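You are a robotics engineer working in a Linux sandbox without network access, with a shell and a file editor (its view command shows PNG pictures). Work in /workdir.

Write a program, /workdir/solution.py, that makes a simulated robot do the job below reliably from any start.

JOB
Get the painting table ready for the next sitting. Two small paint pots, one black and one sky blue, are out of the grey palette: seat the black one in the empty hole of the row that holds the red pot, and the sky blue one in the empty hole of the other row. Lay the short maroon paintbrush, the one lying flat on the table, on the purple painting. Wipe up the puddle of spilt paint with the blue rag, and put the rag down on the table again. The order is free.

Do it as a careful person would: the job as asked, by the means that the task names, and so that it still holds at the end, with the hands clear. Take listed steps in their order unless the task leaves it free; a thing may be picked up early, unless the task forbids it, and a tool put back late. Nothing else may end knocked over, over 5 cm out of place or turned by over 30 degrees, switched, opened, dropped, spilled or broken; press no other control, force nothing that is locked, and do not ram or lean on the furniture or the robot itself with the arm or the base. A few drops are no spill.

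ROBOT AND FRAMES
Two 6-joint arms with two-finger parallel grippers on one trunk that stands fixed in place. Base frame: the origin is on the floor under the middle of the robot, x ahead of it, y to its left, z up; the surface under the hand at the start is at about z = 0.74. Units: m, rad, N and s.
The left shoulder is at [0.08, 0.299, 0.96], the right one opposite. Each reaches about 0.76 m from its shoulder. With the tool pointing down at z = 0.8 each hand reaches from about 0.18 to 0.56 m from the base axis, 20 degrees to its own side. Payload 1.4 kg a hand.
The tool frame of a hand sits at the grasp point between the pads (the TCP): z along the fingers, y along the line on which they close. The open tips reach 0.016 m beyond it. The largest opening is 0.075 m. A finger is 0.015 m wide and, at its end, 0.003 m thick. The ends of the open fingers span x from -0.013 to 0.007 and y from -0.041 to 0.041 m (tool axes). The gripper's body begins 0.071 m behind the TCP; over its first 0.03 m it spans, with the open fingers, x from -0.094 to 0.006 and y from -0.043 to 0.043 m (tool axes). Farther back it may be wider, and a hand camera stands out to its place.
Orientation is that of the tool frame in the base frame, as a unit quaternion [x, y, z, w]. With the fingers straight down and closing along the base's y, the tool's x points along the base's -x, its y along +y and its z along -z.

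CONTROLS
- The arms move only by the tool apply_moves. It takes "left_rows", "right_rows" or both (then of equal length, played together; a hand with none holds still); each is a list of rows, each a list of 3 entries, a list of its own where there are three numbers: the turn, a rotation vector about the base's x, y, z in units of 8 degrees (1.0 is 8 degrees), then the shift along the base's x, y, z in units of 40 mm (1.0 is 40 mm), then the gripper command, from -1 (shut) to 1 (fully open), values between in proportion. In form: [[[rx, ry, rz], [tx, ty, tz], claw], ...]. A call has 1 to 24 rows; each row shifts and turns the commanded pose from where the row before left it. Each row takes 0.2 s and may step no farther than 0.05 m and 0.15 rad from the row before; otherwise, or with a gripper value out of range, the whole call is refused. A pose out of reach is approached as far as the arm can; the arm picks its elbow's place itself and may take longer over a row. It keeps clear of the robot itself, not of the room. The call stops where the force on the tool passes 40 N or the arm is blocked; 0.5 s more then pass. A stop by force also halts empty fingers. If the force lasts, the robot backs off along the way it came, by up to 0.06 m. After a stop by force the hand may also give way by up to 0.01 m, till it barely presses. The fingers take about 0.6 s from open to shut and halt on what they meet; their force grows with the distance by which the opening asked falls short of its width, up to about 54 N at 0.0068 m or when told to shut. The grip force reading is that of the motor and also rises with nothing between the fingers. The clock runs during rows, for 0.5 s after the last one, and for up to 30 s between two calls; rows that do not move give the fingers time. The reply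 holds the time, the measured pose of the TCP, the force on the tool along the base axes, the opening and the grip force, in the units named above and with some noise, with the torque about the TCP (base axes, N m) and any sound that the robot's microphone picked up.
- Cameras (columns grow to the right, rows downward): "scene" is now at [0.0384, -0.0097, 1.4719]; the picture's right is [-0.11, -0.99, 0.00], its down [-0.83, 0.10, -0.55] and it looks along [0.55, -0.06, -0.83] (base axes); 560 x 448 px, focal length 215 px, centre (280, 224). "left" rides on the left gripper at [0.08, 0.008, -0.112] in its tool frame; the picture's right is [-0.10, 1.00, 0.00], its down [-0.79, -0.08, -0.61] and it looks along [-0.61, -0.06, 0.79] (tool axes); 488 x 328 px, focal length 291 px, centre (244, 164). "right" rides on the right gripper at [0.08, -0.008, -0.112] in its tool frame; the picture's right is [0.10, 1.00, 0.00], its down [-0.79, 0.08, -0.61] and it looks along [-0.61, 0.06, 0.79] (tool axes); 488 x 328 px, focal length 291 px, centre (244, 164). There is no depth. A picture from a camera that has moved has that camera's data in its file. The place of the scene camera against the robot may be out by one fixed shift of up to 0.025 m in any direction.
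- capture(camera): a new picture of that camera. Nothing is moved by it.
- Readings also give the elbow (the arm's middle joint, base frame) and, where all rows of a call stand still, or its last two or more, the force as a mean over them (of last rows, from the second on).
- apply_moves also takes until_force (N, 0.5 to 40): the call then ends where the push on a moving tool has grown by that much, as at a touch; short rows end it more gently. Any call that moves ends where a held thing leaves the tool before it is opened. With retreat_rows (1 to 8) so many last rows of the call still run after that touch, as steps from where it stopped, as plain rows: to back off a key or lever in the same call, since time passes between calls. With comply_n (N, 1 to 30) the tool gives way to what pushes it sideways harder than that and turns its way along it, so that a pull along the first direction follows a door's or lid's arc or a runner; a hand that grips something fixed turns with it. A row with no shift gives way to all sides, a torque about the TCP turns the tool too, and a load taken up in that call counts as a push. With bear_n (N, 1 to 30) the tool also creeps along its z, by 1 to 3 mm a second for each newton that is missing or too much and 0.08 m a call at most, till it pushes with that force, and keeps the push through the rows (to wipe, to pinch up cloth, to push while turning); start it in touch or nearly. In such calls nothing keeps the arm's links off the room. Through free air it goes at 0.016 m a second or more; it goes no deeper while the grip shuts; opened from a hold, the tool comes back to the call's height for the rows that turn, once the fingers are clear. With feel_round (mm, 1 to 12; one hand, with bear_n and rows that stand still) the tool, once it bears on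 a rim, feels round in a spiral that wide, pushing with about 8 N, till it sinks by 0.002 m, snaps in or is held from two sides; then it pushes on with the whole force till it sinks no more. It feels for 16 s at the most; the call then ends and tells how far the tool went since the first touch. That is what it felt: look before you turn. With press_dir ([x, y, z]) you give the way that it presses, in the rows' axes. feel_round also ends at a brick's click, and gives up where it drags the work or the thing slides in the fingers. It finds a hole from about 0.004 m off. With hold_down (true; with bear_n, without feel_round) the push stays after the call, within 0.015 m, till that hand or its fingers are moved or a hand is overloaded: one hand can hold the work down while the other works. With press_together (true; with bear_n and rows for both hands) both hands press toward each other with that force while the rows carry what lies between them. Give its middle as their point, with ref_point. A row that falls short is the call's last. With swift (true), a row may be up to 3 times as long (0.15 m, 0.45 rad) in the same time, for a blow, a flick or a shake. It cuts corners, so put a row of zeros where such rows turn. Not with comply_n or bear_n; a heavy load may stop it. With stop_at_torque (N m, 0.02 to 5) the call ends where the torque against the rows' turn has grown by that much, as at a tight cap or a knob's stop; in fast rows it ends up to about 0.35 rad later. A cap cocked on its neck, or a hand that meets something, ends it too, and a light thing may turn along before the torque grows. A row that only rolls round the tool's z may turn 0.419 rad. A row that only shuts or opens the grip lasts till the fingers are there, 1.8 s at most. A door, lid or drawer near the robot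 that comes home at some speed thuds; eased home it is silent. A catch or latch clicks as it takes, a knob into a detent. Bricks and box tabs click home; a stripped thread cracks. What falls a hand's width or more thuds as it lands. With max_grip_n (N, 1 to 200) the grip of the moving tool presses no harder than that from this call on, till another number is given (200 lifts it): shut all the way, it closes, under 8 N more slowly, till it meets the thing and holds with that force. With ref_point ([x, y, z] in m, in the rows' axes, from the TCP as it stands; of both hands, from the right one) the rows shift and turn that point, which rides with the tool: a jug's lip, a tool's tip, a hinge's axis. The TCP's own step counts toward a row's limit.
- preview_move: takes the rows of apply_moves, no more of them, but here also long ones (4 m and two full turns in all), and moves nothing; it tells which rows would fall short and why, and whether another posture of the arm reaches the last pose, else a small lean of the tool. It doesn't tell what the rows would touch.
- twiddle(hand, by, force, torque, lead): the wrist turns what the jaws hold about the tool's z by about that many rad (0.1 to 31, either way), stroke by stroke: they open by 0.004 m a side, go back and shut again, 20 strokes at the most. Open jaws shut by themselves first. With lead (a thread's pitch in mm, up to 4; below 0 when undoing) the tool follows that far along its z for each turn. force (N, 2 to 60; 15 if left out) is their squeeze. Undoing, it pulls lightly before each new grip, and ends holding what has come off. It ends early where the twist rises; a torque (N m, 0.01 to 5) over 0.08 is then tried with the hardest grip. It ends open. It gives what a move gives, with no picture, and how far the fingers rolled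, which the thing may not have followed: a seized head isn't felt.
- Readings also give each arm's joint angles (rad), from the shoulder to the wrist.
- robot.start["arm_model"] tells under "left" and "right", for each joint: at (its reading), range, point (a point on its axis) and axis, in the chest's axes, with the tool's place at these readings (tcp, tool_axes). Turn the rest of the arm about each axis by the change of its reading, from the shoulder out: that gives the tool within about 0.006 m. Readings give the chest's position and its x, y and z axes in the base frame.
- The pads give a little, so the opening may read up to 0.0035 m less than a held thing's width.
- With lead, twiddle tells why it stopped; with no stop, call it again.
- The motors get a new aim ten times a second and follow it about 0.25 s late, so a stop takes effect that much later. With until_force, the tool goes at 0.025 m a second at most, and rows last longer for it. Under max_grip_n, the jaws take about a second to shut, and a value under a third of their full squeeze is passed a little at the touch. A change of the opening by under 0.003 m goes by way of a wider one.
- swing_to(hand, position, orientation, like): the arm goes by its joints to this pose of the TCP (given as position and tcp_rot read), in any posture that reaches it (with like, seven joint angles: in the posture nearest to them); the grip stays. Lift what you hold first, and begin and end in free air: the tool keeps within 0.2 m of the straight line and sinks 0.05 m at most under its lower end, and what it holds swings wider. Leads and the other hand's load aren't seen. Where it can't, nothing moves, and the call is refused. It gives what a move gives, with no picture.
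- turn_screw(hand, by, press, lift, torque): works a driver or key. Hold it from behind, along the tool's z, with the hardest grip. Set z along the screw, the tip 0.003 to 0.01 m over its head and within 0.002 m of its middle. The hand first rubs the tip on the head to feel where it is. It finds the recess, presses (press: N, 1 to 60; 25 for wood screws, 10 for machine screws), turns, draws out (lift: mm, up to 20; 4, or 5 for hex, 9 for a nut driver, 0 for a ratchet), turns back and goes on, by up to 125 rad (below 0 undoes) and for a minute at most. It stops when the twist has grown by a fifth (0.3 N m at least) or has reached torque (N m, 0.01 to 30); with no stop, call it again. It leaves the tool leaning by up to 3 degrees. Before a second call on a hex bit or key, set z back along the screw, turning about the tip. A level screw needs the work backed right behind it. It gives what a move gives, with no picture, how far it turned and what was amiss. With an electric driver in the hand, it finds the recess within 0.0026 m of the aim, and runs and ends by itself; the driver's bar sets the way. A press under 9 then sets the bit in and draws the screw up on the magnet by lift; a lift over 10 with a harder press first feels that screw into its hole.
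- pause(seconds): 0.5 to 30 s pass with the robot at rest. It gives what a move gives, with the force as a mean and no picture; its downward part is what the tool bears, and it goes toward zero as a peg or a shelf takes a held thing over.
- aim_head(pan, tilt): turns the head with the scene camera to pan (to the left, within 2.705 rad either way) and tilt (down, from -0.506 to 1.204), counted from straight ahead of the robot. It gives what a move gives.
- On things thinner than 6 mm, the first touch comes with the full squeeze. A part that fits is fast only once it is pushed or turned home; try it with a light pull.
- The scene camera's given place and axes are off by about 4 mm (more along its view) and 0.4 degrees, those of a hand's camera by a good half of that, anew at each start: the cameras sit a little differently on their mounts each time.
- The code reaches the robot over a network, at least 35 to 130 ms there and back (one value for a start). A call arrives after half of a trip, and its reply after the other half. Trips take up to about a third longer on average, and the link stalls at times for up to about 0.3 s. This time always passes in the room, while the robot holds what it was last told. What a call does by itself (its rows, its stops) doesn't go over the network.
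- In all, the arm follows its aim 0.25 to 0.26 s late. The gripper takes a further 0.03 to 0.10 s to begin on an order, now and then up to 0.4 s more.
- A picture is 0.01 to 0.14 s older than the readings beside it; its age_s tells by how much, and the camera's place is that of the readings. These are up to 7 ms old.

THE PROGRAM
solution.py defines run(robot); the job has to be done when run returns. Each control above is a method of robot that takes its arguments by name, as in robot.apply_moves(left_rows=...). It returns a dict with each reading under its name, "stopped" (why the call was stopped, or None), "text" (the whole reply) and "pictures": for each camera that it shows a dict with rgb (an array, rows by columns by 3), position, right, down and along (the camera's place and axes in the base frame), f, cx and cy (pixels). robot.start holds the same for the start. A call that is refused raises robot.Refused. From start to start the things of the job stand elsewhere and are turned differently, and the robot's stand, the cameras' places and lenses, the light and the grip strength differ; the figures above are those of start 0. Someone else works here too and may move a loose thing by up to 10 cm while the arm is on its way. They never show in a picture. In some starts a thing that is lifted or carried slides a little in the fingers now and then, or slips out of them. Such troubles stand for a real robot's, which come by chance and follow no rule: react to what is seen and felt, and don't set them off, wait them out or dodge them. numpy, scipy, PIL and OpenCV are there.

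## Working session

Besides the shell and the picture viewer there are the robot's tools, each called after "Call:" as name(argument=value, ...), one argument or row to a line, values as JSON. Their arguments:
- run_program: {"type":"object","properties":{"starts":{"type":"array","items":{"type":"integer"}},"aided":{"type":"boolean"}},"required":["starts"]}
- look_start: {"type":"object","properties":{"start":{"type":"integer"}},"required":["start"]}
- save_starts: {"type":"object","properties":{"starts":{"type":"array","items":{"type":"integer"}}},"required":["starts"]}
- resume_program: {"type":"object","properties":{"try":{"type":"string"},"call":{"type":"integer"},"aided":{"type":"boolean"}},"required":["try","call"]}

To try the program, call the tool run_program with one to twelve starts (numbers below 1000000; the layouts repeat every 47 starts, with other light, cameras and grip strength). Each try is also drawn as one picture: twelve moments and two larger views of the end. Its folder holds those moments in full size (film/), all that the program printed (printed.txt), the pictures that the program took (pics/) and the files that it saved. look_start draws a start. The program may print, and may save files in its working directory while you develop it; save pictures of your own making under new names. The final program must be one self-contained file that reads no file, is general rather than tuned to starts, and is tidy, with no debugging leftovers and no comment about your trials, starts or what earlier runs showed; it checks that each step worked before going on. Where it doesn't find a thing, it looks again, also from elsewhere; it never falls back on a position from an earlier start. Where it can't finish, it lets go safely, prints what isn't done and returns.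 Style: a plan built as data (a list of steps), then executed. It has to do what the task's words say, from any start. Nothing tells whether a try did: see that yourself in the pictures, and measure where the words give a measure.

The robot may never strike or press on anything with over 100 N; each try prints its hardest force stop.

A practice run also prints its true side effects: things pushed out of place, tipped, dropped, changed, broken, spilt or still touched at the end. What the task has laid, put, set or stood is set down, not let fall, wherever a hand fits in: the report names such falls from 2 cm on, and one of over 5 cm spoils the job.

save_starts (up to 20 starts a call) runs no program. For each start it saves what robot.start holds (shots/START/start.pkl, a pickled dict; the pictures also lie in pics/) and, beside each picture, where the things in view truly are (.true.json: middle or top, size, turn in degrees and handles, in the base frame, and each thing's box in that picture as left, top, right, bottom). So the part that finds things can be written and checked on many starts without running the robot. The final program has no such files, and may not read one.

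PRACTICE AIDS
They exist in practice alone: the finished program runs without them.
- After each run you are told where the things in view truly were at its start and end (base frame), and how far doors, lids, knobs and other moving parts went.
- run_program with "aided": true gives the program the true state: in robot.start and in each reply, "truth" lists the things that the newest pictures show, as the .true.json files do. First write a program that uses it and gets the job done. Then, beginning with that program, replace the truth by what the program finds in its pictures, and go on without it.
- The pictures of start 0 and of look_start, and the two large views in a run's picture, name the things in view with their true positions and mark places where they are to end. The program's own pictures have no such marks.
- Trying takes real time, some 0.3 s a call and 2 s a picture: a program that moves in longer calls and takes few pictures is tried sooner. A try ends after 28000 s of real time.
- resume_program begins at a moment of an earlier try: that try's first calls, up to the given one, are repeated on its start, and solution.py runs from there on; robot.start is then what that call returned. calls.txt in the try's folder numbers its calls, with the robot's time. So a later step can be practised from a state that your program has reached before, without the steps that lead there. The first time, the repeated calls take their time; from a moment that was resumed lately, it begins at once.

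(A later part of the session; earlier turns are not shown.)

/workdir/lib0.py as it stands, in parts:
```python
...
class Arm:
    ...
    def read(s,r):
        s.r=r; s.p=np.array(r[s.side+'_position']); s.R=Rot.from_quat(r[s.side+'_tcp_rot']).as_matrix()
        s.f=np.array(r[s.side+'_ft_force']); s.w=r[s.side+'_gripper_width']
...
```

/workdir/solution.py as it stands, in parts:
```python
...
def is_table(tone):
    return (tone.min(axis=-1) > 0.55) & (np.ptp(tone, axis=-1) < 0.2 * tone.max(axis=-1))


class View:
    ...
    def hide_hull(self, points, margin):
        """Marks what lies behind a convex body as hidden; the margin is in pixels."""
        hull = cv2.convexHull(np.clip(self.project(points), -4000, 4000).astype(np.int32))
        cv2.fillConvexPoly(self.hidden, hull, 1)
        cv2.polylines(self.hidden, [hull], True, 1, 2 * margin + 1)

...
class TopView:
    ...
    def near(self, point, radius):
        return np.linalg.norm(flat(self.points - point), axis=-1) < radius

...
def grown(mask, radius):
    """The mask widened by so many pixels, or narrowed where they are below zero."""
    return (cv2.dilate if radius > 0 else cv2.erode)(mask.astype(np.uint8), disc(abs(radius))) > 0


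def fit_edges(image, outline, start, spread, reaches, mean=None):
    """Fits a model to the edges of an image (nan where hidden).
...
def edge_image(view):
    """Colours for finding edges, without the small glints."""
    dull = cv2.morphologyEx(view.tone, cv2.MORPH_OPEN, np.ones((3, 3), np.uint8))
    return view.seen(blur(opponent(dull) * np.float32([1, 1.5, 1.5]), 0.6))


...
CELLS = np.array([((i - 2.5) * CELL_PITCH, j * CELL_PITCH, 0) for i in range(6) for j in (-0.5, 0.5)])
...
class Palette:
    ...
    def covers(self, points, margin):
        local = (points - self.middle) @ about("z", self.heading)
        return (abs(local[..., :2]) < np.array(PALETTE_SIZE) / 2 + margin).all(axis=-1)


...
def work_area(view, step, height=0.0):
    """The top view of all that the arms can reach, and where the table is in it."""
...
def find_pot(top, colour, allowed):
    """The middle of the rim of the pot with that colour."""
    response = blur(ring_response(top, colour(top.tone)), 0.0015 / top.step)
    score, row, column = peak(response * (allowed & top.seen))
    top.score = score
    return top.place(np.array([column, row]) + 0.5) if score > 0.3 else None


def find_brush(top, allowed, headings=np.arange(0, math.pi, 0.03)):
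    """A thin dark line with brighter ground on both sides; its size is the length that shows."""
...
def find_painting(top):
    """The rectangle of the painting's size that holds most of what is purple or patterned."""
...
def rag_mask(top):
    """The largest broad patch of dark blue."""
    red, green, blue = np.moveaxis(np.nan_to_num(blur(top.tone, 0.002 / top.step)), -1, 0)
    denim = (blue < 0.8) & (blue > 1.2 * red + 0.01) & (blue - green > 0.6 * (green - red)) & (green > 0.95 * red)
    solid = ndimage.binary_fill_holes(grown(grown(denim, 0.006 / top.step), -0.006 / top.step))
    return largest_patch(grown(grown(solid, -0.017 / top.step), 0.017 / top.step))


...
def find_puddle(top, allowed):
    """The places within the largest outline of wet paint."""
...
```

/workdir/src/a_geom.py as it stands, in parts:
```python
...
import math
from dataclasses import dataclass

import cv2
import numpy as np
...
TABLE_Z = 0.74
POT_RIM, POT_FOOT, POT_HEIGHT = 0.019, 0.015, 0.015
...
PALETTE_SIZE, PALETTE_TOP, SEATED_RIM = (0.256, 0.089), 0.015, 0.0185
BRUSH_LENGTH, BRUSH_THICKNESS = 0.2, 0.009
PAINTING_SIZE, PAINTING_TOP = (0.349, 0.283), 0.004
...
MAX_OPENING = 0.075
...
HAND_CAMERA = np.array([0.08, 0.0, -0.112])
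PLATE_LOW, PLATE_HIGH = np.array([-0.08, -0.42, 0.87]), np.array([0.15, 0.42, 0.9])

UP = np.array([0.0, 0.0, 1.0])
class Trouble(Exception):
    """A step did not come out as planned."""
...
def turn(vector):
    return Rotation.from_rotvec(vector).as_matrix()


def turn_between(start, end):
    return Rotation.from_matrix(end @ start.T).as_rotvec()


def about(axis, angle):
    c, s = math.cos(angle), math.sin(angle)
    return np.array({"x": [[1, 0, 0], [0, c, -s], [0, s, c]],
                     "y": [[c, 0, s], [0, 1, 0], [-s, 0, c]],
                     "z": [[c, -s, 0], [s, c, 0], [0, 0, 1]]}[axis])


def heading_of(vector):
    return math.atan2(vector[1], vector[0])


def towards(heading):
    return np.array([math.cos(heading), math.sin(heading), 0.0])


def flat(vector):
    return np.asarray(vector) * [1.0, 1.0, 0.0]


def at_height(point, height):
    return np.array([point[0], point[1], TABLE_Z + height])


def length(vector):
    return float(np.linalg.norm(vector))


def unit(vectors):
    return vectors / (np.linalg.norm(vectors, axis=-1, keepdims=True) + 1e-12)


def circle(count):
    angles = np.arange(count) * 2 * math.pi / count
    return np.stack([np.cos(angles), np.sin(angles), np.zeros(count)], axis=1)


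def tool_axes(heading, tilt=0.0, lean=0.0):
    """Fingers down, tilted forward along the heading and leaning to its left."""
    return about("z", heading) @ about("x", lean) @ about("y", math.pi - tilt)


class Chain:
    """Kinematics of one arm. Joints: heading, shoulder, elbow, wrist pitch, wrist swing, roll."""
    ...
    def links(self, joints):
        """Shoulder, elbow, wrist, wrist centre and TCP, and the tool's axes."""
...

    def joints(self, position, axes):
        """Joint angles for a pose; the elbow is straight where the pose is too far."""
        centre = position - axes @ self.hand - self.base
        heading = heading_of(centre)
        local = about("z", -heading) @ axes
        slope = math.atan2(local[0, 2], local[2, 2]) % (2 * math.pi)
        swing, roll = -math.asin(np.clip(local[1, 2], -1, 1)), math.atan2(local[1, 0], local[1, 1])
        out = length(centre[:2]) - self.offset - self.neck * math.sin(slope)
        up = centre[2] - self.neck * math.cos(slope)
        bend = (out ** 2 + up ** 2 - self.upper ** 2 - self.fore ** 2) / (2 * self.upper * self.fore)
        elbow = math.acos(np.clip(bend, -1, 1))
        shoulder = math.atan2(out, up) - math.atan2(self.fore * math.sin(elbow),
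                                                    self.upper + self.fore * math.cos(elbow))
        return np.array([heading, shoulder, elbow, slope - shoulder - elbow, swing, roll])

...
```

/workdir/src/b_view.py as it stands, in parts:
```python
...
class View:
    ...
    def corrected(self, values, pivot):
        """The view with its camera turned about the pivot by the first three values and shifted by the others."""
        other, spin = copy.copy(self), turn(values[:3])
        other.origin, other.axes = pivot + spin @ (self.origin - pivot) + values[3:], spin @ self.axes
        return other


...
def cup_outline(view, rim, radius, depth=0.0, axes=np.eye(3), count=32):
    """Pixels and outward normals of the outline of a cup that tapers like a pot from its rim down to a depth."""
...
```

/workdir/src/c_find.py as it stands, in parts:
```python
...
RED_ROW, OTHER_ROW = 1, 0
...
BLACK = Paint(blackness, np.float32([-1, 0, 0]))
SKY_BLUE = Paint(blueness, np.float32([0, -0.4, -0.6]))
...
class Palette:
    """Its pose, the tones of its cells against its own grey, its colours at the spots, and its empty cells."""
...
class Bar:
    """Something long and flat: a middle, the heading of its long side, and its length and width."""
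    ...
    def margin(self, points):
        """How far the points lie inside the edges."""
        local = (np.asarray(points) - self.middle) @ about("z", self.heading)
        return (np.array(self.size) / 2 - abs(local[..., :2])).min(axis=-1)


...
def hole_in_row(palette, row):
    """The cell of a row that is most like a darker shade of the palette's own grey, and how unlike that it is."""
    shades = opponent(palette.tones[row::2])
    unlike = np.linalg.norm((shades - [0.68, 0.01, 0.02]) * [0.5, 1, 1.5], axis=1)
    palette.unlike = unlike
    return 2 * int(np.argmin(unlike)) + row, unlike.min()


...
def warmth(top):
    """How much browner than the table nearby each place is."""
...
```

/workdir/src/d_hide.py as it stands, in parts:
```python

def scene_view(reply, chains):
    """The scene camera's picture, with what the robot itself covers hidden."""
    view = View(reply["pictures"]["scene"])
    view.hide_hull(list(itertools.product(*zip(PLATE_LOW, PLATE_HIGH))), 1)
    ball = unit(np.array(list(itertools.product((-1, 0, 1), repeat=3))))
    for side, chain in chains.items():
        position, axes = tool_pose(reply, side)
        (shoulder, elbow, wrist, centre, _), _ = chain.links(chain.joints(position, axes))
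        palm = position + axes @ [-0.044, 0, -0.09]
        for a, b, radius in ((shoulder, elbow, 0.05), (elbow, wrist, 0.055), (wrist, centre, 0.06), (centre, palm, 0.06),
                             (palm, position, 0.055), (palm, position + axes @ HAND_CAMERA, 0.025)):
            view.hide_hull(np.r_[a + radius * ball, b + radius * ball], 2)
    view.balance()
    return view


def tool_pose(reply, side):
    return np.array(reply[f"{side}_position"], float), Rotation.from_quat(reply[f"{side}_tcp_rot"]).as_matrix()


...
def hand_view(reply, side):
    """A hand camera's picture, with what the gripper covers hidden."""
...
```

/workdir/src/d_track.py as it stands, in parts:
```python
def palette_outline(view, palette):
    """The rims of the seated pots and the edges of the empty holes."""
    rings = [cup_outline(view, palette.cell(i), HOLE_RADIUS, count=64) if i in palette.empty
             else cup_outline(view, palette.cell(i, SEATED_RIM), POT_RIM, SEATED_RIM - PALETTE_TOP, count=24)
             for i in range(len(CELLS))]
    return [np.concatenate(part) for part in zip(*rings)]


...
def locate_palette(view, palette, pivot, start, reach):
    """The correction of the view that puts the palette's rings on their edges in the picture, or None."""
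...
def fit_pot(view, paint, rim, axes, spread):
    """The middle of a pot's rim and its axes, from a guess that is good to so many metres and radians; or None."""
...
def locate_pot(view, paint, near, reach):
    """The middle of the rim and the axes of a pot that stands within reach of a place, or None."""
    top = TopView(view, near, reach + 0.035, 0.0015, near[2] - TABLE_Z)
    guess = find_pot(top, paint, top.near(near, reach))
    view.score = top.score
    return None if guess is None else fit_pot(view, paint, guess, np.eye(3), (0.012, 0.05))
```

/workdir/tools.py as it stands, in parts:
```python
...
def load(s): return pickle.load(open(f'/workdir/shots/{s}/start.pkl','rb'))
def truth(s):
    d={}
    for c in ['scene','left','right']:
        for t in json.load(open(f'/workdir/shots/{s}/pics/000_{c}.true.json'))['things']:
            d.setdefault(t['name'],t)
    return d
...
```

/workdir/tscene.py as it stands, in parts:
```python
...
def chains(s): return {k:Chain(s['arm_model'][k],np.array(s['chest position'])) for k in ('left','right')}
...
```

```bash
cd /workdir && python - <<'E'
p='/workdir/src/a_geom.py'; s=open(p).read()
i=s.index("    def joints(self, position, axes):")
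s=s[:i]+'''    def joints(self, positions, axes):
        """Joint angles for the tool at one or many positions; the elbow is straight where they are too far."""
        x, y, z = np.moveaxis(positions - axes @ self.hand - self.base, -1, 0)
        heading = np.arctan2(y, x)
        c, s = np.cos(heading), np.sin(heading)
        slope = np.arctan2(c * axes[0, 2] + s * axes[1, 2], axes[2, 2]) % (2 * math.pi)
        across = [c * axes[1, k] - s * axes[0, k] for k in range(3)]
        swing, roll = -np.arcsin(np.clip(across[2], -1, 1)), np.arctan2(across[0], across[1])
        out, up = np.hypot(x, y) - self.offset - self.neck * np.sin(slope), z - self.neck * np.cos(slope)
        bend = (out ** 2 + up ** 2 - self.upper ** 2 - self.fore ** 2) / (2 * self.upper * self.fore)
        elbow = np.arccos(np.clip(bend, -1, 1))
        shoulder = np.arctan2(out, up) - np.arctan2(self.fore * np.sin(elbow), self.upper + self.fore * np.cos(elbow))
        return np.stack([heading, shoulder, elbow, slope - shoulder - elbow, swing, roll], axis=-1)

    def reaches(self, positions, axes, spare=0.0):
        """Whether the joints allow the pose, with some rad to spare, and the hand is clear of plate and table."""
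        joints = self.joints(positions, axes)
        body = np.asarray(positions)[..., None, :] + HAND_BODY @ axes.T
        by_plate = (body[..., 0] < PLATE_HIGH[0] + 0.02) & (abs(body[..., 1]) < PLATE_HIGH[1] + 0.02)
        touching = (by_plate & (body[..., 2] < PLATE_HIGH[2] + 0.02)) | (body[..., 2] < TABLE_Z + 0.024)
        return ((joints > self.LOW + spare) & (joints < self.HIGH - spare)).all(axis=-1) & ~touching.any(axis=-1)

    def level_path(self, start, end):
        """The poses between two, on an arc about the arm's base, with heading, tilt and lean changing evenly."""
        def numbers(position, axes):
            heading, lean, tilt = Rotation.from_matrix(axes @ about("y", -math.pi)).as_euler("ZXY")
            out = flat(position - self.base)
            return np.array([length(out), heading_of(out), position[2], wrapped(heading - heading_of(out)), -tilt, lean])

        def pose_at(share):
            radius, bearing, z, heading, tilt, lean = first + share * (last - first)
            return flat(self.base) + radius * towards(bearing) + z * UP, tool_axes(bearing + heading, tilt, lean)

        first, last = numbers(*start), numbers(*end)
        return pose_at
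'''
s=s.replace('''def towards(heading):''','''def wrapped(angle):
    return (angle + math.pi) % (2 * math.pi) - math.pi


def towards(heading):''')
s=s.replace('''PLATE_LOW, PLATE_HIGH =''','''HAND_BODY = np.array([(0.094, y, -0.12) for y in (-0.02, 0.02)] + [(0.075, 0, -0.095), (0.04, 0, -0.15)]
                     + [(x, y, -0.075) for x in (0.006, -0.094) for y in (-0.05, 0.05)]
                     + [(-0.044 + x, y, -0.17) for x in (-0.035, 0.035) for y in (-0.035, 0.035)])
PLATE_LOW, PLATE_HIGH =''')
open(p,'w').write(s)
E
cat > src/e_move.py <<'E'


# ---------------------------------------------------------------- moving

FAST, CARRY, GENTLE = 0.048, 0.022, 0.008
PARKED = np.array([0.6, -0.8, 1.6, 0.77, 0.0, 0.0])


class Arm:
    """One arm: keeps track of its commanded pose (the aim) and turns paths into rows."""

    def __init__(self, robot, side, readings):
        self.robot, self.side, self.readings = robot, side, readings
        self.chain = Chain(robot.start["arm_model"][side], np.array(robot.start["chest position"]))
        self.aim = self.pose
        self.claw = 1.0
        self.parked = False

    @property
    def pose(self):
        return tool_pose(self.readings, self.side)

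    @property
    def position(self):
        return self.pose[0]

    @property
    def opening(self):
        return self.readings[f"{self.side}_gripper_width"]

    def look(self):
        return hand_view({**self.readings, **self.robot.capture(camera=self.side)}, self.side)

    def play(self, poses, **options):
        """Moves through the poses, one row each."""
        self.parked = False
        for first in range(0, len(poses), 24):
            chunk = poses[first:first + 24]
            rows = [[(turn_between(a[1], b[1]) / math.radians(8)).tolist(), ((b[0] - a[0]) / 0.04).tolist(), self.claw]
                    for a, b in zip([self.aim] + chunk, chunk)]
            self.readings.update(self.robot.apply_moves(**{f"{self.side}_rows": rows}, **options))
            self.aim = chunk[-1]
            if self.readings["stopped"] or length(self.aim[0] - self.position) > 0.06:
                self.aim = self.pose
                raise Trouble(f"the {self.side} arm was stopped: {self.readings['stopped']}")

    def follow(self, pose_at, speed):
        """Moves along a path, starting and ending gently, at most so many metres a row."""
        for count in itertools.count(1):
            shares = np.linspace(0, 1, count + 1)
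            poses = [pose_at(share) for share in 0.5 * shares + 0.25 * (1 - np.cos(math.pi * shares))]
            if all(length(b[0] - a[0]) < speed and length(turn_between(a[1], b[1])) < min(0.145, 6 * speed)
                   for a, b in zip(poses, poses[1:])):
                return self.play(poses[1:])

    def swing(self, joints):
        start = self.chain.joints(*self.aim)
        self.follow(lambda share: self.chain.pose(start + share * (joints - start)), FAST)

    def glide(self, position, speed=CARRY):
        start, axes = self.aim
        self.follow(lambda share: (start + share * (position - start), axes), speed)

    def carry(self, position, axes, speed=CARRY):
        self.follow(self.chain.level_path(self.aim, (position, axes)), speed)

    def settle(self, position, tolerance=0.0012, rounds=4):
        """Corrects the aim till the readings are at the position; friction leaves the least error from above."""
        for _ in range(rounds):
            error = position - self.position
            if length(flat(error)) < tolerance and abs(error[2]) < 1.5 * tolerance:
                break
            self.glide(position + np.clip(self.aim[0] - self.position, -0.022, 0.022), GENTLE * 2)

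    def touch_down(self, position):
        """Comes down in small steps toward and past a position, till the hand stops following."""
        heights = [self.position[2]]
        while self.aim[0][2] > position[2] - 0.034:
            self.glide(self.aim[0] + 0.6 * flat(position - self.position).clip(-0.003, 0.003) - 0.004 * UP, GENTLE)
            heights.append(self.position[2])
            stalled = len(heights) > 2 and heights[-3] - heights[-1] < 0.003
            if stalled and heights[-1] - self.aim[0][2] > 0.015:
                break

    def rise(self, distance, speed=CARRY):
        """Lifts the hand from where it has got to."""
        self.glide(flat(self.aim[0]) + (self.position[2] + distance) * UP, speed)

    def set_fingers(self, opening):
        self.claw = float(np.clip(2 * opening / MAX_OPENING - 1, -1, 1))

    def grip(self, opening, force=200):
        self.set_fingers(opening)
        self.play([self.aim] * 3, max_grip_n=force)

    def leave_park(self, position, axes):
        """Turns toward a place while folded up, then comes down over it."""
        over = self.chain.joints(at_height(position, 0.15), axes)
        self.swing(np.r_[over[0], PARKED[1:]])
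        self.swing(over)
        self.glide(position, FAST * 0.7)

    def park(self):
        """Folds the arm up and turns it aside, out of the scene camera's sight."""
        if not self.parked:
            if self.position[2] < TABLE_Z + 0.13:
                self.glide(at_height(self.aim[0], 0.15), FAST * 0.7)
            self.swing(np.r_[self.chain.joints(*self.aim)[0], PARKED[1:]])
            self.swing(PARKED * [1 if self.side == "left" else -1, 1, 1, 1, 1, 1])
            self.parked = True
E
cat > src/f_plan.py <<'E'


# ---------------------------------------------------------------- choosing grasps

RIM_IN_HAND = np.array([0.002, 0.0, 0.007])
BRUSH_IN_HAND = np.array([0.004, 0.0, 0.0115])
POT_OPENING, BRUSH_OPENING = 0.058, 0.032


def finger_room(position, axes, opening, obstacles):
    """The least level distance between the ends of the fingers and the obstacle points."""
    ends = np.array([(x, side * (opening / 2 + 0.002), z) for side in (-1, 1) for x, z in ((0.006, 0.016), (-0.004, 0.007))])
    gaps = flat(position + ends @ axes.T)[:, None] - flat(obstacles)
    return np.linalg.norm(gaps, axis=-1).min(initial=1.0)


def pot_grasps(chain, rim, tilt, opening, obstacles, spare):
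    """The hand's axes that suit a pot's rim at that place, the best first, each with its cost."""
    options = []
    for skew in np.arange(-1.6, 1.61, 0.1):
        axes = tool_axes(heading_of(rim - chain.base) + skew, tilt)
        position = rim - axes @ RIM_IN_HAND
        if chain.reaches(position + np.outer([0, 0.04, 0.13], UP), axes, spare).all():
            room = finger_room(position, axes, opening, obstacles)
            options.append((0.3 * abs(skew) + 0.8 * tilt + 80 * max(0.012 - room, 0), axes))
    return sorted(options, key=lambda option: option[0])


def plan_pot_move(arms, rim, obstacles, goal, goal_obstacles):
    """The arm and its axes for picking a pot up and for setting it down at the goal, with one tilt; or None."""
    plans = []
    for arm, tilt, spare in itertools.product(arms, np.arange(0.0, 0.78, 0.07), (0.3, 0.1)):
        picks = pot_grasps(arm.chain, rim, tilt, POT_OPENING, obstacles, 0.1)
        places = pot_grasps(arm.chain, goal, tilt, 2 * POT_RIM, goal_obstacles, spare)
        if picks and places:
            plans.append((picks[0][0] + places[0][0] - 3 * spare, arm, picks[0][1], places[0][1]))
    return min(plans, key=lambda plan: plan[0])[1:] if plans else None


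@dataclass
class BrushGrasp:
    """How the hand holds the brush: its heading along it, its tilt and lean, and how far ahead the middle is."""
    arm: Arm
    heading: float
    tilt: float
    lean: float
    ahead: float

    def pose(self, middle, heading, lean):
        axes = tool_axes(heading, self.tilt, lean)
        return middle - self.ahead * towards(heading) - axes @ BRUSH_IN_HAND, axes


def plan_laying(grasp, painting):
    """The cost and the hand's pose that lay the brush well inside the painting's edges; or None."""
    grid = np.array([(x, y, 0) for x in np.arange(-0.16, 0.161, 0.01) for y in np.arange(-0.13, 0.131, 0.01)])
    middles = at_height(painting.middle, PAINTING_TOP + BRUSH_THICKNESS / 2) + grid @ about("z", painting.heading).T
    chain, options = grasp.arm.chain, []
    for heading in painting.heading + np.arange(24) * math.pi / 12:
        half = towards(heading) * BRUSH_LENGTH / 2
        margins = np.minimum(painting.margin(middles + half), painting.margin(middles - half))
        margins = np.minimum(margins + 0.01, painting.margin(middles))
        costs = 12 * np.maximum(0.07 - margins, 0) + 60 * np.maximum(0.025 - margins, 0)
        for lean in (0.0, 0.3, -0.3, 0.55, -0.55, 0.72, -0.72):
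            positions, axes = grasp.pose(middles, heading, lean)
            allowed = chain.reaches(positions, axes, 0.1) & (painting.margin(middles) > 0.01)
            if allowed.any():
                best = np.argmin(np.where(allowed, costs, np.inf))
                turning = abs(wrapped(heading - grasp.heading))
                options.append((costs[best] + 0.8 * abs(lean) + 0.05 * turning, positions[best], axes))
    return min(options, key=lambda option: option[0], default=None)


def plan_brush_move(arms, brush, obstacles, painting):
    """The grasp from which the brush can be laid best, or None."""
    grasps = []
    for arm, flip, tilt, lean, ahead in itertools.product(arms, (0, math.pi), (0.0, 0.25, 0.5, 0.7, -0.25),
                                                          (0.0, 0.25, -0.25), (0.0, 0.03, 0.055, -0.03, -0.055)):
        grasp = BrushGrasp(arm, brush.heading + flip, tilt, lean, ahead)
        position, axes = grasp.pose(at_height(brush.middle, BRUSH_THICKNESS / 2), grasp.heading, lean)
        if arm.chain.reaches(position + np.outer([0, 0.05, 0.14], UP), axes, 0.08).all():
            room = finger_room(position, axes, BRUSH_OPENING, obstacles)
            grasps.append((0.6 * abs(tilt) + 2 * abs(lean) + 10 * abs(ahead) + 80 * max(0.012 - room, 0), grasp))
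    best_cost, best = math.inf, None
    for cost, grasp in sorted(grasps, key=lambda option: option[0]):
        laying = plan_laying(grasp, painting) if cost < best_cost else None
        if laying and cost + laying[0] < best_cost:
            best_cost, best = cost + laying[0], grasp
    return best
E
cat > tplan.py <<'E'
for f in 'a_geom b_view c_find d_hide d_track e_move f_plan'.split(): exec(open(f'src/{f}.py').read())
from tools import *
import time,sys,types
def eul(R): h,l,t=Rotation.from_matrix(R@about('y',-math.pi)).as_euler('ZXY'); return h,-t,l
for st in range(47):
    s=load(st); t=truth(st); rob=types.SimpleNamespace(start=s); arms=[Arm(rob,k,s) for k in ('left','right')]; t0=time.time()
    T=about('z',np.radians(t['painting table']['yaw']-180)); pal=Palette(at_height(np.array(t['painting table']['top'])+T@[.077,.023,0],0),np.radians(t['painting table']['yaw']-181))
    out=f"{st:2d} {t['painting table']['yaw']:4.0f}"
    for n,cell in (('black',1),('sky blue',0)):
        if n+' paint pot' not in t: out+=' | ?'; continue
        rim=at_height(t[n+' paint pot']['centre'],POT_HEIGHT); goal=pal.cell(cell,.024)
        nb=np.concatenate([pal.cell(i)+POT_RIM*circle(24) for i in range(4) if i!=cell])
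        pl=plan_pot_move(arms,rim,np.zeros((0,3)),goal,nb)
        if pl is None: out+=' | NONE'; continue
        a,p,q=pl; pos=goal-q@RIM_IN_HAND
        out+=' | %s t%.2f sk%5.2f room%3.0f el%.2f'%(a.side[0],eul(q)[1],wrapped(eul(q)[0]-heading_of(goal-a.chain.base)),1e3*finger_room(pos,q,.038,nb),a.chain.joints(pos,q)[2])
    if 'short maroon paintbrush' in t and 'painted canvas panel' in t:
        b=t['short maroon paintbrush']; c=t['painted canvas panel']; br=Bar(np.array(b['centre']),np.radians(b['yaw']),(.2,.009)); pa=Bar(np.array(c['centre']),np.radians(c['yaw']+90),PAINTING_SIZE)
        g=plan_brush_move(arms,br,np.zeros((0,3)),pa)
        if g is None: out+=' | brush NONE %s %s'%(b['centre'],b['yaw'])
        else:
            cost,pos,R=plan_laying(g,pa); h,tl,l=eul(R); mid=pos+R@BRUSH_IN_HAND+g.ahead*towards(h)
            out+=' | br %s t%.2f l%.2f a%.2f -> l%.2f marg %3.0f'%(g.arm.side[0],g.tilt,g.lean,g.ahead,l,1e3*pa.margin(Bar(mid,h,(.2,0)).ends()).min())
    print(out,'%.0fs'%(time.time()-t0))
E
python tplan.py
```

```text
 0  180 | l t0.28 sk 0.50 room  8 el1.05 | l t0.28 sk-0.70 room  8 el1.06 | br l t0.70 l0.00 a0.00 -> l0.00 marg  61 3s
 1  180 | NONE | l t0.14 sk-0.70 room  7 el1.22 | br l t-0.25 l0.00 a0.00 -> l0.55 marg  66 7s
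 2  180 | l t0.28 sk 0.60 room  8 el1.06 | l t0.28 sk-0.60 room  8 el1.06 | br r t0.00 l0.00 a0.00 -> l-0.30 marg  65 6s
 3  135 | r t0.49 sk-0.50 room 10 el1.02 | r t0.35 sk-0.30 room  7 el1.10 | br r t-0.25 l0.00 a0.00 -> l0.00 marg  61 3s
 4  135 | r t0.77 sk-0.40 room  8 el0.76 | r t0.70 sk-0.40 room  7 el0.99 | br r t0.00 l0.00 a0.00 -> l0.00 marg  55 2s
 5  135 | r t0.77 sk-0.40 room  8 el0.76 | r t0.70 sk-0.40 room  7 el0.99 | br r t0.00 l0.00 a0.00 -> l0.00 marg  61 3s
 6  180 | l t0.14 sk 0.60 room  7 el1.21 | l t0.14 sk-0.60 room  7 el1.21 | br l t-0.25 l0.00 a0.00 -> l0.30 marg  65 3s
 7  180 | l t0.14 sk 0.60 room  7 el1.21 | l t0.14 sk-0.60 room  7 el1.21 | br r t-0.25 l0.00 a0.00 -> l0.00 marg  44 2s
 8  180 | l t0.28 sk 0.50 room  8 el1.05 | l t0.28 sk-0.70 room  8 el1.06 | br l t0.00 l0.00 a0.00 -> l-0.55 marg  66 7s
 9  135 | r t0.77 sk 0.00 room  3 el0.87 | r t0.70 sk-0.40 room  8 el0.99 | br r t0.00 l0.00 a0.00 -> l0.00 marg  61 3s
10 -180 | l t0.28 sk 0.40 room  8 el0.98 | l t0.28 sk-0.80 room  8 el1.01 | br l t0.70 l0.00 a0.00 -> l0.00 marg  45 6s
11  135 | r t0.56 sk-0.40 room 10 el0.97 | r t0.42 sk-0.20 room  7 el1.03 | br r t0.00 l0.00 a0.00 -> l0.00 marg  71 3s
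12  135 | r t0.77 sk 0.00 room  3 el0.87 | r t0.70 sk-0.40 room  8 el0.99 | br r t0.50 l0.00 a0.00 -> l0.00 marg  66 2s
13  135 | r t0.70 sk-0.50 room 10 el0.99 | r t0.49 sk-0.30 room  7 el1.00 | br r t0.00 l0.00 a0.00 -> l0.00 marg  61 2s
14  180 | l t0.28 sk 0.40 room  8 el0.98 | l t0.28 sk-0.80 room  8 el1.01 | br l t0.00 l0.00 a0.00 -> l0.30 marg  55 3s
15  135 | r t0.70 sk-0.50 room 10 el1.00 | r t0.49 sk-0.30 room  7 el1.00 | br r t0.00 l0.00 a0.00 -> l0.00 marg  61 3s
16  135 | r t0.70 sk-0.50 room 10 el1.00 | r t0.49 sk-0.30 room  7 el1.00 | br r t-0.25 l0.00 a0.00 -> l0.00 marg  61 3s
17  180 | l t0.28 sk 0.50 room  8 el1.04 | l t0.28 sk-0.70 room  8 el1.06 | br l t-0.25 l0.00 a0.00 -> l-0.30 marg  72 4s
18  135 | r t0.70 sk-0.50 room 10 el1.00 | r t0.49 sk-0.30 room  7 el1.00 | br r t-0.25 l0.00 a-0.03 -> l0.00 marg  66 3s
19  180 | l t0.28 sk 0.50 room  8 el1.04 | l t0.28 sk-0.70 room  8 el1.06 | br l t0.00 l0.00 a0.00 -> l0.72 marg  64 8s
20  135 | r t0.49 sk-0.50 room 10 el1.02 | r t0.35 sk-0.30 room  7 el1.09 | br r t0.00 l0.00 a0.00 -> l0.00 marg  61 3s
21  135 | r t0.77 sk-0.40 room  8 el0.76 | r t0.70 sk-0.40 room  8 el0.99 | br r t-0.25 l0.00 a-0.03 -> l0.00 marg  55 3s
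22  135 | r t0.70 sk-0.50 room 10 el1.00 | r t0.49 sk-0.30 room  7 el1.00 | br r t0.00 l0.00 a0.00 -> l0.00 marg  61 3s
23  180 | l t0.28 sk 0.40 room  8 el0.98 | l t0.28 sk-0.80 room  8 el1.01 | br l t0.00 l0.00 a0.00 -> l-0.55 marg  55 7s
24  135 | r t0.70 sk-0.50 room 10 el1.00 | r t0.49 sk-0.30 room  7 el1.00 | br r t0.00 l0.00 a0.00 -> l0.00 marg  61 4s
25  135 | r t0.49 sk-0.50 room 10 el1.02 | r t0.35 sk-0.30 room  7 el1.09 | br r t0.00 l0.00 a0.00 -> l0.00 marg  61 3s
26  135 | r t0.70 sk-0.50 room 10 el1.00 | r t0.49 sk-0.30 room  7 el1.00 | br r t0.00 l0.00 a0.00 -> l0.00 marg  61 3s
27  135 | r t0.49 sk-0.50 room 10 el1.02 | r t0.35 sk-0.30 room  7 el1.09 | br r t0.00 l0.00 a0.00 -> l0.00 marg  61 3s
28  135 | r t0.77 sk-0.40 room  8 el0.76 | r t0.70 sk-0.40 room  7 el0.99 | br r t0.00 l0.00 a0.00 -> l0.00 marg  71 3s
29  180 | l t0.14 sk 0.50 room  7 el1.18 | NONE | br r t0.00 l0.00 a0.00 -> l-0.30 marg  65 6s
30  135 | r t0.70 sk-0.50 room 10 el1.00 | r t0.49 sk-0.30 room  7 el1.00 | br r t0.00 l0.00 a0.00 -> l0.00 marg  61 2s
31 -180 | l t0.28 sk 0.50 room  8 el1.05 | l t0.28 sk-0.70 room  8 el1.06 | br l t0.25 l0.00 a0.00 -> l-0.55 marg  55 9s
32  135 | r t0.49 sk-0.50 room 10 el1.01 | r t0.35 sk-0.30 room  7 el1.09 | br r t0.00 l0.00 a0.00 -> l0.00 marg  61 2s
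33  180 | l t0.14 sk 0.60 room  7 el1.21 | l t0.14 sk-0.60 room  7 el1.21 | br r t-0.25 l0.00 a0.00 -> l0.30 marg  55 3s
34  135 | r t0.70 sk-0.50 room 10 el1.00 | r t0.49 sk-0.30 room  7 el1.00 | br r t0.00 l0.00 a0.00 -> l0.00 marg  61 1s
35  135 | r t0.70 sk-0.50 room 10 el1.00 | r t0.49 sk-0.30 room  7 el1.00 | br r t0.00 l0.00 a0.00 -> l0.00 marg  61 1s
36  135 | r t0.77 sk-0.40 room  8 el0.76 | r t0.70 sk-0.40 room  7 el0.99 | br r t0.00 l0.00 a0.00 -> l0.00 marg  61 2s
37  180 | l t0.14 sk 0.60 room  7 el1.21 | l t0.14 sk-0.60 room  7 el1.21 | br r t-0.25 l0.00 a0.00 -> l0.30 marg  56 2s
38  135 | r t0.77 sk-0.40 room  8 el0.76 | r t0.70 sk-0.40 room  7 el0.99 | br r t0.00 l0.00 a0.00 -> l0.00 marg  61 2s
39  135 | r t0.77 sk-0.40 room  8 el0.77 | r t0.70 sk-0.40 room  8 el0.99 | br r t0.00 l0.00 a0.00 -> l0.00 marg  61 2s
40  135 | r t0.70 sk-0.50 room 10 el1.00 | r t0.49 sk-0.30 room  7 el1.00 | br r t0.00 l0.00 a0.00 -> l0.00 marg  61 2s
41  135 | r t0.77 sk 0.00 room  3 el0.88 | r t0.70 sk-0.40 room  7 el0.99 | br r t-0.25 l0.00 a0.00 -> l0.00 marg  61 1s
42  135 | r t0.77 sk 0.00 room  3 el0.87 | r t0.70 sk-0.40 room  8 el0.99 | br r t-0.25 l0.00 a-0.06 -> l0.00 marg  68 2s
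43  135 | r t0.70 sk-0.50 room 10 el1.00 | r t0.49 sk-0.30 room  7 el1.00 | br r t-0.25 l0.00 a0.00 -> l0.00 marg  61 2s
44  180 | l t0.14 sk 0.50 room  7 el1.18 | l t0.14 sk-0.70 room  7 el1.22 | br l t-0.25 l0.00 a-0.03 -> l0.55 marg  65 5s
45  135 | r t0.56 sk-0.40 room 10 el0.97 | r t0.42 sk-0.20 room  7 el1.03 | br r t-0.25 l0.00 a-0.06 -> l0.00 marg  61 2s
46  135 | r t0.70 sk-0.50 room 10 el1.00 | r t0.49 sk-0.30 room  7 el1.00 | br r t0.00 l0.00 a0.00 -> l0.00 marg  61 2s
```

```bash
cd /workdir && python - <<'E'
p='/workdir/src/a_geom.py'; s=open(p).read()
s=s.replace('''    def level_path(self''','''    def above(self, position):
        """A place well over a position; it is drawn in a little where the arm would be stretched."""
        out = flat(position - self.base)
        return at_height(position - unit(out) * 0.35 * max(length(out) - 0.42, 0), 0.15)

    def can_work_at(self, position, axes, spare):
        return self.reaches(np.array([position, position + 0.04 * UP, self.above(position)]), axes, spare).all()

    def level_path(self''').replace("from dataclasses import dataclass\n","from dataclasses import dataclass\nfrom functools import cached_property\n")
open(p,'w').write(s)
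p='/workdir/src/e_move.py'; s=open(p).read()
s=s.replace("self.chain.joints(at_height(position, 0.15), axes)","self.chain.joints(self.chain.above(position), axes)").replace("self.glide(at_height(self.aim[0], 0.15), FAST * 0.7)","self.glide(self.chain.above(self.aim[0]), FAST * 0.7)")
s=s.replace("        self.parked = False\n\n    @property","        self.parked = False\n        self.taken_from = None\n\n    @property")
s=s.replace('''    def leave_park(''','''    def close_on(self, name, least, most, force):
        """Shuts the fingers, and checks that what they hold is between so many metres wide."""
        self.taken_from = self.position, self.aim[1]
        self.grip(0, force)
        if not least < self.opening < most:
            self.taken_from = None
            raise Trouble(f"the fingers missed {name}")

    def release(self, opening):
        self.taken_from = None
        self.grip(opening)

    def let_go(self):
        """Puts back whatever is still in the hand, and backs away."""
        if self.taken_from is not None and self.opening > 0.002:
            (position, axes), self.taken_from = self.taken_from, None
            self.rise(max(position[2] + 0.035 - self.position[2], 0))
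            self.carry(position + 0.035 * UP, axes)
            self.glide(position + 0.008 * UP)
            self.touch_down(position)
        if not self.parked:
            self.release(max(self.opening + 0.012, 0.025))
            self.rise(0.03)

    def leave_park(''')
open(p,'w').write(s)
p='/workdir/src/f_plan.py'; s=open(p).read()
s=s.replace("if chain.reaches(position + np.outer([0, 0.04, 0.13], UP), axes, spare).all():","if chain.can_work_at(position, axes, spare):")
s=s.replace("if arm.chain.reaches(position + np.outer([0, 0.05, 0.14], UP), axes, 0.08).all():","if arm.chain.can_work_at(position, axes, 0.08):")
s=s.replace('''    for arm, tilt, spare in itertools.product(arms, np.arange(0.0, 0.78, 0.07), (0.3, 0.1)):
        picks = pot_grasps(arm.chain, rim, tilt, POT_OPENING, obstacles, 0.1)
        places = pot_grasps(arm.chain, goal, tilt, 2 * POT_RIM, goal_obstacles, spare)
        if picks and places:
''','''    for arm, tilt, spare in itertools.product(arms, np.arange(-6, 12) * 0.07, (0.3, 0.1)):
        places = pot_grasps(arm.chain, goal, tilt, 2 * POT_RIM, goal_obstacles, spare)
        picks = places and pot_grasps(arm.chain, rim, tilt, POT_OPENING, obstacles, 0.1)
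        if picks:
''').replace("0.8 * tilt + 80","0.8 * abs(tilt) + 80")
open(p,'w').write(s)
E
cat > src/g_job.py <<'E'


# ---------------------------------------------------------------- keeping track of the table

class Survey:
    """What one picture shows of the job's things; each is None where it is not found."""

    def __init__(self, job, view, overview=None):
        self.job, self.view, self.overview = job, view, overview or self
        self.pots = {}

    @cached_property
    def top(self):
        return work_area(self.view, 0.0025, BRUSH_THICKNESS / 2)

    @cached_property
    def palette(self):
        return find_palette(self.view)

    @cached_property
    def painting(self):
        return find_painting(work_area(self.view, 0.003, PAINTING_TOP))

    @cached_property
    def rag(self):
        mask = rag_mask(self.top)
        return self.top.points[mask] if mask.sum() * self.top.step ** 2 > 0.004 else None

    def open_table(self, top):
        """The table within reach, without the palette and the painting."""
        palette, painting = self.overview.palette, self.overview.painting
        free = top.table & np.any([top.near(arm.chain.base, 0.74) for arm in self.job.arms], axis=0)
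        if palette:
            free &= ~palette.covers(top.points, 0.0)
        return free & (painting.margin(top.points) < -0.006) if painting else free

    @cached_property
    def brush(self):
        return find_brush(self.top, self.open_table(self.top) & ~grown(rag_mask(self.top), 4))

    @cached_property
    def puddle(self):
        return find_puddle(self.top, self.open_table(self.top))

    def pot(self, paint):
        if paint not in self.pots:
            top = work_area(self.view, 0.002, POT_HEIGHT)
            self.pots[paint] = find_pot(top, paint, self.open_table(top) & ~rag_mask(top))
        return self.pots[paint]

    def obstacles(self, but):
        """Points on the outlines of what stands on the table, but for one thing."""
        parts = [rim + POT_RIM * circle(24) for rim in map(self.pot, {BLACK, SKY_BLUE} - {but}) if rim is not None]
        if self.palette:
            parts.append(self.top.points[self.palette.covers(self.top.points, 0.003)][::3])
        if self.brush and but != "brush":
            parts.append(np.linspace(*self.brush.ends(), 40))
        if self.rag is not None and but != "rag":
            parts.append(self.rag[::5])
        return np.concatenate(parts + [np.zeros((0, 3))])


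class Job:
    """The robot, and what it has learnt about the table so far."""

    def __init__(self, robot):
        self.robot, self.readings = robot, dict(robot.start)
        self.arms = [Arm(robot, side, self.readings) for side in ("left", "right")]
        self.camera_shift = np.zeros(3)
        self.holes = {}
        self.seated = set()
        self.latest = None

    def look_round(self, pan, tilt):
        for arm in self.arms:
            arm.park()
        self.readings.update(self.robot.aim_head(pan=pan, tilt=tilt))
        view = scene_view({**self.readings, **self.robot.capture(camera="scene")}, self.arms)
        view.origin += self.camera_shift
        return view

    @property
    def survey(self):
        """The scene camera's view of the table since the arms last worked on it."""
        if self.latest is None:
            self.latest = Survey(self, self.look_round(0.0, 1.0))
        return self.latest

    def surveys(self):
        """The overview, and then views from elsewhere: with the head turned, and from the hands."""
        yield self.survey
        for pan, tilt in ((0.5, 1.15), (-0.5, 1.15)):
            yield Survey(self, self.look_round(pan, tilt), self.survey)
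        for arm in self.arms:
            inward = -np.sign(arm.chain.base[1])
            for x, across, tilt in ((0.4, 0.15, 0.1), (0.24, 0.2, -0.3), (0.24, 0.0, -0.3)):
                arm.set_fingers(MAX_OPENING)
                arm.leave_park(at_height((x, arm.chain.base[1] + inward * across), 0.2), tool_axes(0.0, tilt))
                view = arm.look()
                arm.park()
                yield Survey(self, view, self.survey)

    def find(self, name, seek):
        for survey in self.surveys():
            if seek(survey) is not None:
                return seek(survey)
        raise Trouble(f"{name} is not to be seen")

    def find_palette(self):
        """The palette, with the holes that are still to be filled."""
        palette = self.find("the palette", lambda survey: survey.palette)
        if not self.holes:
            self.holes = {row: hole_in_row(palette, row)[0] for row in (RED_ROW, OTHER_ROW)}
        palette.empty = tuple(cell for row, cell in self.holes.items() if row not in self.seated)
        return palette

    def nearest_arm(self, point):
        return min(self.arms, key=lambda arm: length(flat(point - arm.chain.base)))


# ---------------------------------------------------------------- the pots

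def match_cameras(job):
    """Sees the palette with a hand's camera too, and so learns how far the scene camera's place is out."""
    palette, scene = job.find_palette(), job.survey.view
    holes = np.mean([palette.cell(cell) for cell in job.holes.values()], axis=0)
    arm = job.nearest_arm(holes)
    out = flat(holes - arm.chain.base)
    arm.set_fingers(MAX_OPENING)
    arm.leave_park(at_height(holes - unit(out) * max(length(out) - 0.52, 0.03), 0.11), tool_axes(heading_of(out), 0.4))
    values = locate_palette(arm.look(), palette, arm.position, np.zeros(6), 0.06)
    if values is None:
        raise Trouble("the hand's camera does not show the palette where the scene camera did")
    start = np.r_[0, 0, 0, -flat(values[3:])]
    palette.middle = palette.middle + start[3:]
    values, _, _ = fit_edges(edge_image(scene), lambda v: palette_outline(scene.corrected(v, palette.middle), palette),
                             start, np.array([0.002, 0.002, 0.03, 0.015, 0.015, 0.015]), (2, 2, 1.5, 1.5))
    job.camera_shift, job.matched = job.camera_shift + values[3:], True


@dataclass
class HeldPot:
    """A pot in a hand: the middle of its rim and its axes in the tool frame."""
    arm: Arm
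    paint: Paint
    rim: np.ndarray
    axes: np.ndarray

    def see(self, view):
        """Measures the pot anew, since it may have slid, and hides it in the view."""
        position, hand = self.arm.pose
        fit = fit_pot(view, self.paint, position + hand @ self.rim, hand @ self.axes, (0.004, 0.1))
        if fit:
            self.rim, self.axes = (fit[0] - position) @ hand, hand.T @ fit[1]
        body = [self.rim + (radius * circle(12) - depth * UP) @ self.axes.T
                for radius, depth in ((POT_RIM, 0), (POT_FOOT, POT_HEIGHT))]
        view.hide_hull(position + np.concatenate(body) @ hand.T, 3)
        return fit is not None

    @property
    def foot(self):
        return self.rim - POT_HEIGHT * self.axes[:, 2]


def pick_pot(arm, paint, rim, axes):
    """Closes in on a pot by the hand's camera and grips it across its rim."""
    back = unit(UP - axes[:, 2])
    arm.set_fingers(POT_OPENING)
    if arm.parked:
        arm.leave_park(rim - axes @ RIM_IN_HAND - 0.05 * axes[:, 2] + 0.025 * UP, axes)
    for reach, gap in ((0.05, 0.04), (0.02, 0.018), (0.015, 0.0), (0.012, 0.0), (0.012, 0.0), (0.012, None)):
        fit = locate_pot(arm.look(), paint, rim, reach)
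        if fit is None:
            raise Trouble("the pot is no longer where it was seen")
        (rim, pot_axes), (position, hand) = fit, arm.pose
        target = rim - hand @ RIM_IN_HAND
        if gap is None or (length(flat(target - position)) < 0.003 and abs(target[2] - position[2]) < 0.002):
            break
        if not arm.chain.reaches(target, axes):
            raise Trouble("the pot stands out of this grasp's reach")
        if gap > 0.03:
            arm.glide(target + gap * back)
        else:
            arm.settle(target + gap * back, 0.0015, 3)
    arm.close_on("the pot", 0.03, 0.042, 20)
    held = HeldPot(arm, paint, (rim - position) @ hand * [1, 0, 1], hand.T @ pot_axes)
    arm.rise(0.036)
    held.see(arm.look())
    return held


def lower_into_hole(held, palette, cell, axes):
    """Steers the pot's foot into a hole by the hand's camera; returns the last correction of that camera."""
    arm, values = held.arm, np.zeros(6)

    def mouth(reach):
        """Where the TCP would read with the foot in the middle of the hole's mouth."""
        view = arm.look()
        held.see(view)
        found = locate_palette(view, palette, arm.position, values, reach)
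        if found is None:
            raise Trouble("the palette is not where it was seen")
        values[:] = found
        position = palette.cell(cell) - values[3:] - turn(values[:3]) @ arm.pose[1] @ held.foot
        if not arm.chain.reaches(position, axes):
            raise Trouble("the hole is out of this grasp's reach")
        return position

    arm.carry(palette.cell(cell) - axes @ held.foot + 0.024 * UP + 0.04 * flat(unit(flat(axes[:, 0]))), axes)
    target = mouth(0.12)
    arm.glide(arm.aim[0] + flat(target - arm.position) + max(target[2] + 0.024 - arm.position[2], 0) * UP)
    for _ in range(3):
        arm.settle(target + 0.014 * UP, 0.002, 2)
        target = mouth(0.016)
        for _ in range(3):
            arm.settle(target + 0.005 * UP, 0.001)
            target = mouth(0.008)
            if length(flat(target - arm.position)) < 0.0016:
                break
        arm.settle(target - 0.001 * UP, 0.0015, 2)
        arm.touch_down(target - 0.006 * UP)
        target = mouth(0.008)
        if length(flat(target - arm.position)) < 0.004 and arm.position[2] < target[2] - 0.0015:
            return values
        arm.rise(0.026)
    raise Trouble("the pot does not go into its hole")


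def pot_on_palette(arm, paint, palette, cell, values):
    """How the pot that was let go stands: whether it is seated, and where its rim reads."""
    view = arm.look()
    palette.empty = tuple(other for other in palette.empty if other != cell)
    values = locate_palette(view, palette, arm.position, values, 0.016)
    seat = palette.cell(cell, SEATED_RIM)
    fit = values is not None and locate_pot(view.corrected(values, arm.position), paint, seat, 0.025)
    if not fit:
        raise Trouble("the pot is not to be seen in its hole")
    rim, axes = fit
    return length(rim - seat) < 0.004 and axes[2, 2] > math.cos(0.12), rim - values[3:]


def seat_pot(job, paint, row):
    palette = job.find_palette()
    rim = job.find("the pot", lambda survey: survey.pot(paint))
    cell = job.holes[row]
    neighbours = np.concatenate([palette.cell(i) + POT_RIM * circle(24) for i in range(len(CELLS)) if i != cell])
    plan = plan_pot_move(job.arms, rim, job.survey.obstacles(paint), palette.cell(cell, SEATED_RIM + 0.005), neighbours)
    if plan is None:
        return bring_pot_nearer(job, paint, rim, palette.cell(cell))
    arm, pick_axes, seat_axes = plan
    held = pick_pot(arm, paint, rim, pick_axes)
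    values = lower_into_hole(held, palette, cell, seat_axes)
    arm.release(2 * POT_RIM + 0.007)
    arm.rise(0.03)
    arm.set_fingers(POT_OPENING)
    arm.glide(arm.aim[0] + 0.02 * flat(unit(flat(seat_axes[:, 0]))) + 0.005 * UP)
    seated, rim = pot_on_palette(arm, paint, palette, cell, values)
    if not seated:
        raise Trouble("the pot sits askew")
    job.seated.add(row)


def pot_is_seated(job, paint, row):
    return row in job.seated


def bring_pot_nearer(job, paint, rim, hole):
    """Moves a pot that no grasp takes straight to its hole to a free place on the way."""
    survey, base = job.survey, job.nearest_arm(hole).chain.base
    top, obstacles = survey.top, survey.obstacles(paint)
    free = survey.open_table(top) & is_table(np.nan_to_num(top.tone)) & (warmth(top) < 0.015)
    free = grown(grown(grown(free, 2), -2), -0.04 / top.step) & top.near(base, 0.45) & (top.points[..., 0] > 0.31)
    spots = top.points[::8, ::8][free[::8, ::8]]
    for spot in sorted(spots, key=lambda spot: length(spot - rim))[:12]:
        plan = plan_pot_move(job.arms, rim, obstacles, at_height(spot, POT_HEIGHT), obstacles)
        if plan:
            arm, pick_axes, place_axes = plan
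            pick_pot(arm, paint, rim, pick_axes)
            arm.taken_from = at_height(spot, arm.taken_from[0][2] - TABLE_Z), place_axes
            return arm.let_go()
    raise Trouble("the pot is out of reach")
E
cat > src/z_run.py <<'E'


# ---------------------------------------------------------------- the plan

@dataclass
class Step:
    name: str
    do: object
    is_done: object
    arguments: tuple = ()
    tries: int = 6


PLAN = [
    Step("match the cameras on the palette", match_cameras, lambda job: hasattr(job, "matched"), tries=2),
    Step("seat the black pot in the red pot's row", seat_pot, pot_is_seated, (BLACK, RED_ROW)),
    Step("seat the sky blue pot in the other row", seat_pot, pot_is_seated, (SKY_BLUE, OTHER_ROW)),
]


def attempt(job, step):
    """One try at a step; afterwards the hands are empty and the table has to be looked at anew."""
    try:
        step.do(job, *step.arguments)
    except (Trouble, job.robot.Refused) as trouble:
        print(f"{step.name}: {trouble}")
        for arm in job.arms:
            arm.let_go()
    job.latest = None


def run(robot):
    job = Job(robot)
    for step in PLAN:
        for _ in range(step.tries):
            if step.is_done(job, *step.arguments):
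                break
            attempt(job, step)
    for arm in job.arms:
        arm.park()
E
python - <<'E'
p='/workdir/src/d_hide.py'; s=open(p).read()
s=s.replace("def scene_view(reply, chains):","def scene_view(reply, arms):").replace('''    for side, chain in chains.items():
        position, axes = tool_pose(reply, side)
        (shoulder, elbow, wrist, centre, _), _ = chain.links(chain.joints(position, axes))''','''    for arm in arms:
        position, axes = arm.pose
        (shoulder, elbow, wrist, centre, _), _ = arm.chain.links(arm.chain.joints(position, axes))''')
open(p,'w').write(s)
E
cat > dbg.py <<'E'

# ---- debugging wrapper
import pickle, os, time, traceback
np.set_printoptions(suppress=True,linewidth=200)
LOG=[]; TR=open('trace.txt','w'); CLOCK=[0]; NP=[0]; NC=[0]
def note(*a): print('%5.1f c%d'%(CLOCK[0],NC[0]),*a,file=TR,flush=True)
def mm(v): return '['+' '.join('%.1f'%x for x in np.asarray(v)*1e3)+']'
def dg(v): return '['+' '.join('%.1f'%x for x in np.degrees(v))+']'
class Spy:
    def __init__(s,robot): s.robot=robot; s.start=robot.start; s.Refused=robot.Refused
    def __getattr__(s,name):
        f=getattr(s.robot,name)
        def call(**kw):
            r=f(**kw); d=dict(r); NC[0]+=1; CLOCK[0]=d.get('clock',CLOCK[0])
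            if name=='capture': NP[0]+=1
            if d.get('stopped'): note('STOPPED',d['stopped'])
            if 'sound' in d or 'thud' in d['text']: note('SOUND',d.get('sound') or d['text'][-150:])
            LOG.append(('shot' if name=='capture' else 'move',d)); return r
        return call
def dump(): pickle.dump(LOG,open('log.pkl','wb'))
def thing(r,name):
    for t in r['truth']:
        if t['name']==name: return t
def overlay(view,pixels,tag,col=(0,255,0)):
    if not hasattr(view,'im'): view.im=[cv2.resize(view.rgb.astype(np.uint8),None,fx=2,fy=2,interpolation=cv2.INTER_CUBIC),NP[0]-1]
    for x in np.clip(pixels,-999,9999): cv2.circle(view.im[0],tuple((x*2-.5).round().astype(int).tolist()),1,col,-1)
    cv2.imwrite('ov_%03d.jpg'%view.im[1],view.im[0][::-1,::-1,::-1] if view.rgb.shape[0]<400 else view.im[0][...,::-1])
def wrap_fn(name,after,owner=None):
    f=getattr(owner,name) if owner else globals()[name]
    def g(*a,**k):
        r=f(*a,**k); after(r,*a,**k); return r
    if owner: setattr(owner,name,g)
    else: globals()[name]=g
def _pal(r,view,palette,pivot,start,reach):
    note(' p%d palette'%(NP[0]-1),None if r is None else dg(r[:3])+mm(r[3:]),'%.2f %d %d'%getattr(view,'info',(0,0,0)) if len(getattr(view,'info',()))==3 else '')
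    overlay(view,np.zeros((0,2)) if r is None else palette_outline(view.corrected(r,pivot),palette)[0],'')
def _pot(r,view,paint,rim,axes,spread):
    note(' p%d pot'%(NP[0]-1),None if r is None else mm(r[0])+dg(r[1][:2,2]),'%d %d'%view.info,'%.2f'%getattr(view,'score',0))
    overlay(view,cup_outline(view,rim,POT_RIM,0,axes)[0] if r is None else cup_outline(view,r[0],POT_RIM,0,r[1])[0],'',(255,0,0) if r is None else (255,255,0))
wrap_fn('locate_palette',_pal); wrap_fn('fit_pot',_pot)
wrap_fn('settle',lambda r,a,p,*x:note('settle',mm(p),'err',mm(a.position-p),'lag',mm(a.position-a.aim[0])),Arm)
wrap_fn('touch_down',lambda r,a,p:note('touch',mm(p),'err',mm(a.position-p),'lag',mm(a.position-a.aim[0])),Arm)
wrap_fn('grip',lambda r,a,o,*x:note('grip',o,'->',a.opening,a.readings[a.side+'_finger_force'],mm(a.position)),Arm)
wrap_fn('see',lambda r,h,v:note('   held',mm(h.rim),dg(h.axes[:,2]),'tcp',mm(h.arm.position)),HeldPot)
wrap_fn('match_cameras',lambda r,j:note('shift',mm(j.camera_shift)))
def _eul(R): h,l,t=Rotation.from_matrix(R@about('y',-math.pi)).as_euler('ZXY'); return 'h%.2f t%.2f l%.2f'%(h,-t,l)
wrap_fn('plan_pot_move',lambda r,arms,rim,o,goal,*a:note('plan',mm(rim),mm(goal),r and (r[0].side,_eul(r[1]),_eul(r[2]))))
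for _s in PLAN: _s.do=globals()[_s.do.__name__]
_print=print
def print(*a,**k):
    if 'file' not in k: _print('%5.1f c%d'%(CLOCK[0],NC[0]),'PRINT',*a,file=TR,flush=True)
    _print(*a,**k)
_run=run
def run(robot):
    try: _run(Spy(robot))
    finally: dump()
E
cat > mk.sh <<'E'
#!/bin/sh
cd /workdir
cat src/*.py "$@" > solution.py && python -m py_compile solution.py
E
cat > only.py <<'E'
for _s in PLAN: _s.tries=2
E
./mk.sh dbg.py only.py; ls src
```

```text
a_geom.py
b_view.py
c_find.py
d_hide.py
d_track.py
e_move.py
f_plan.py
g_job.py
z_run.py
```

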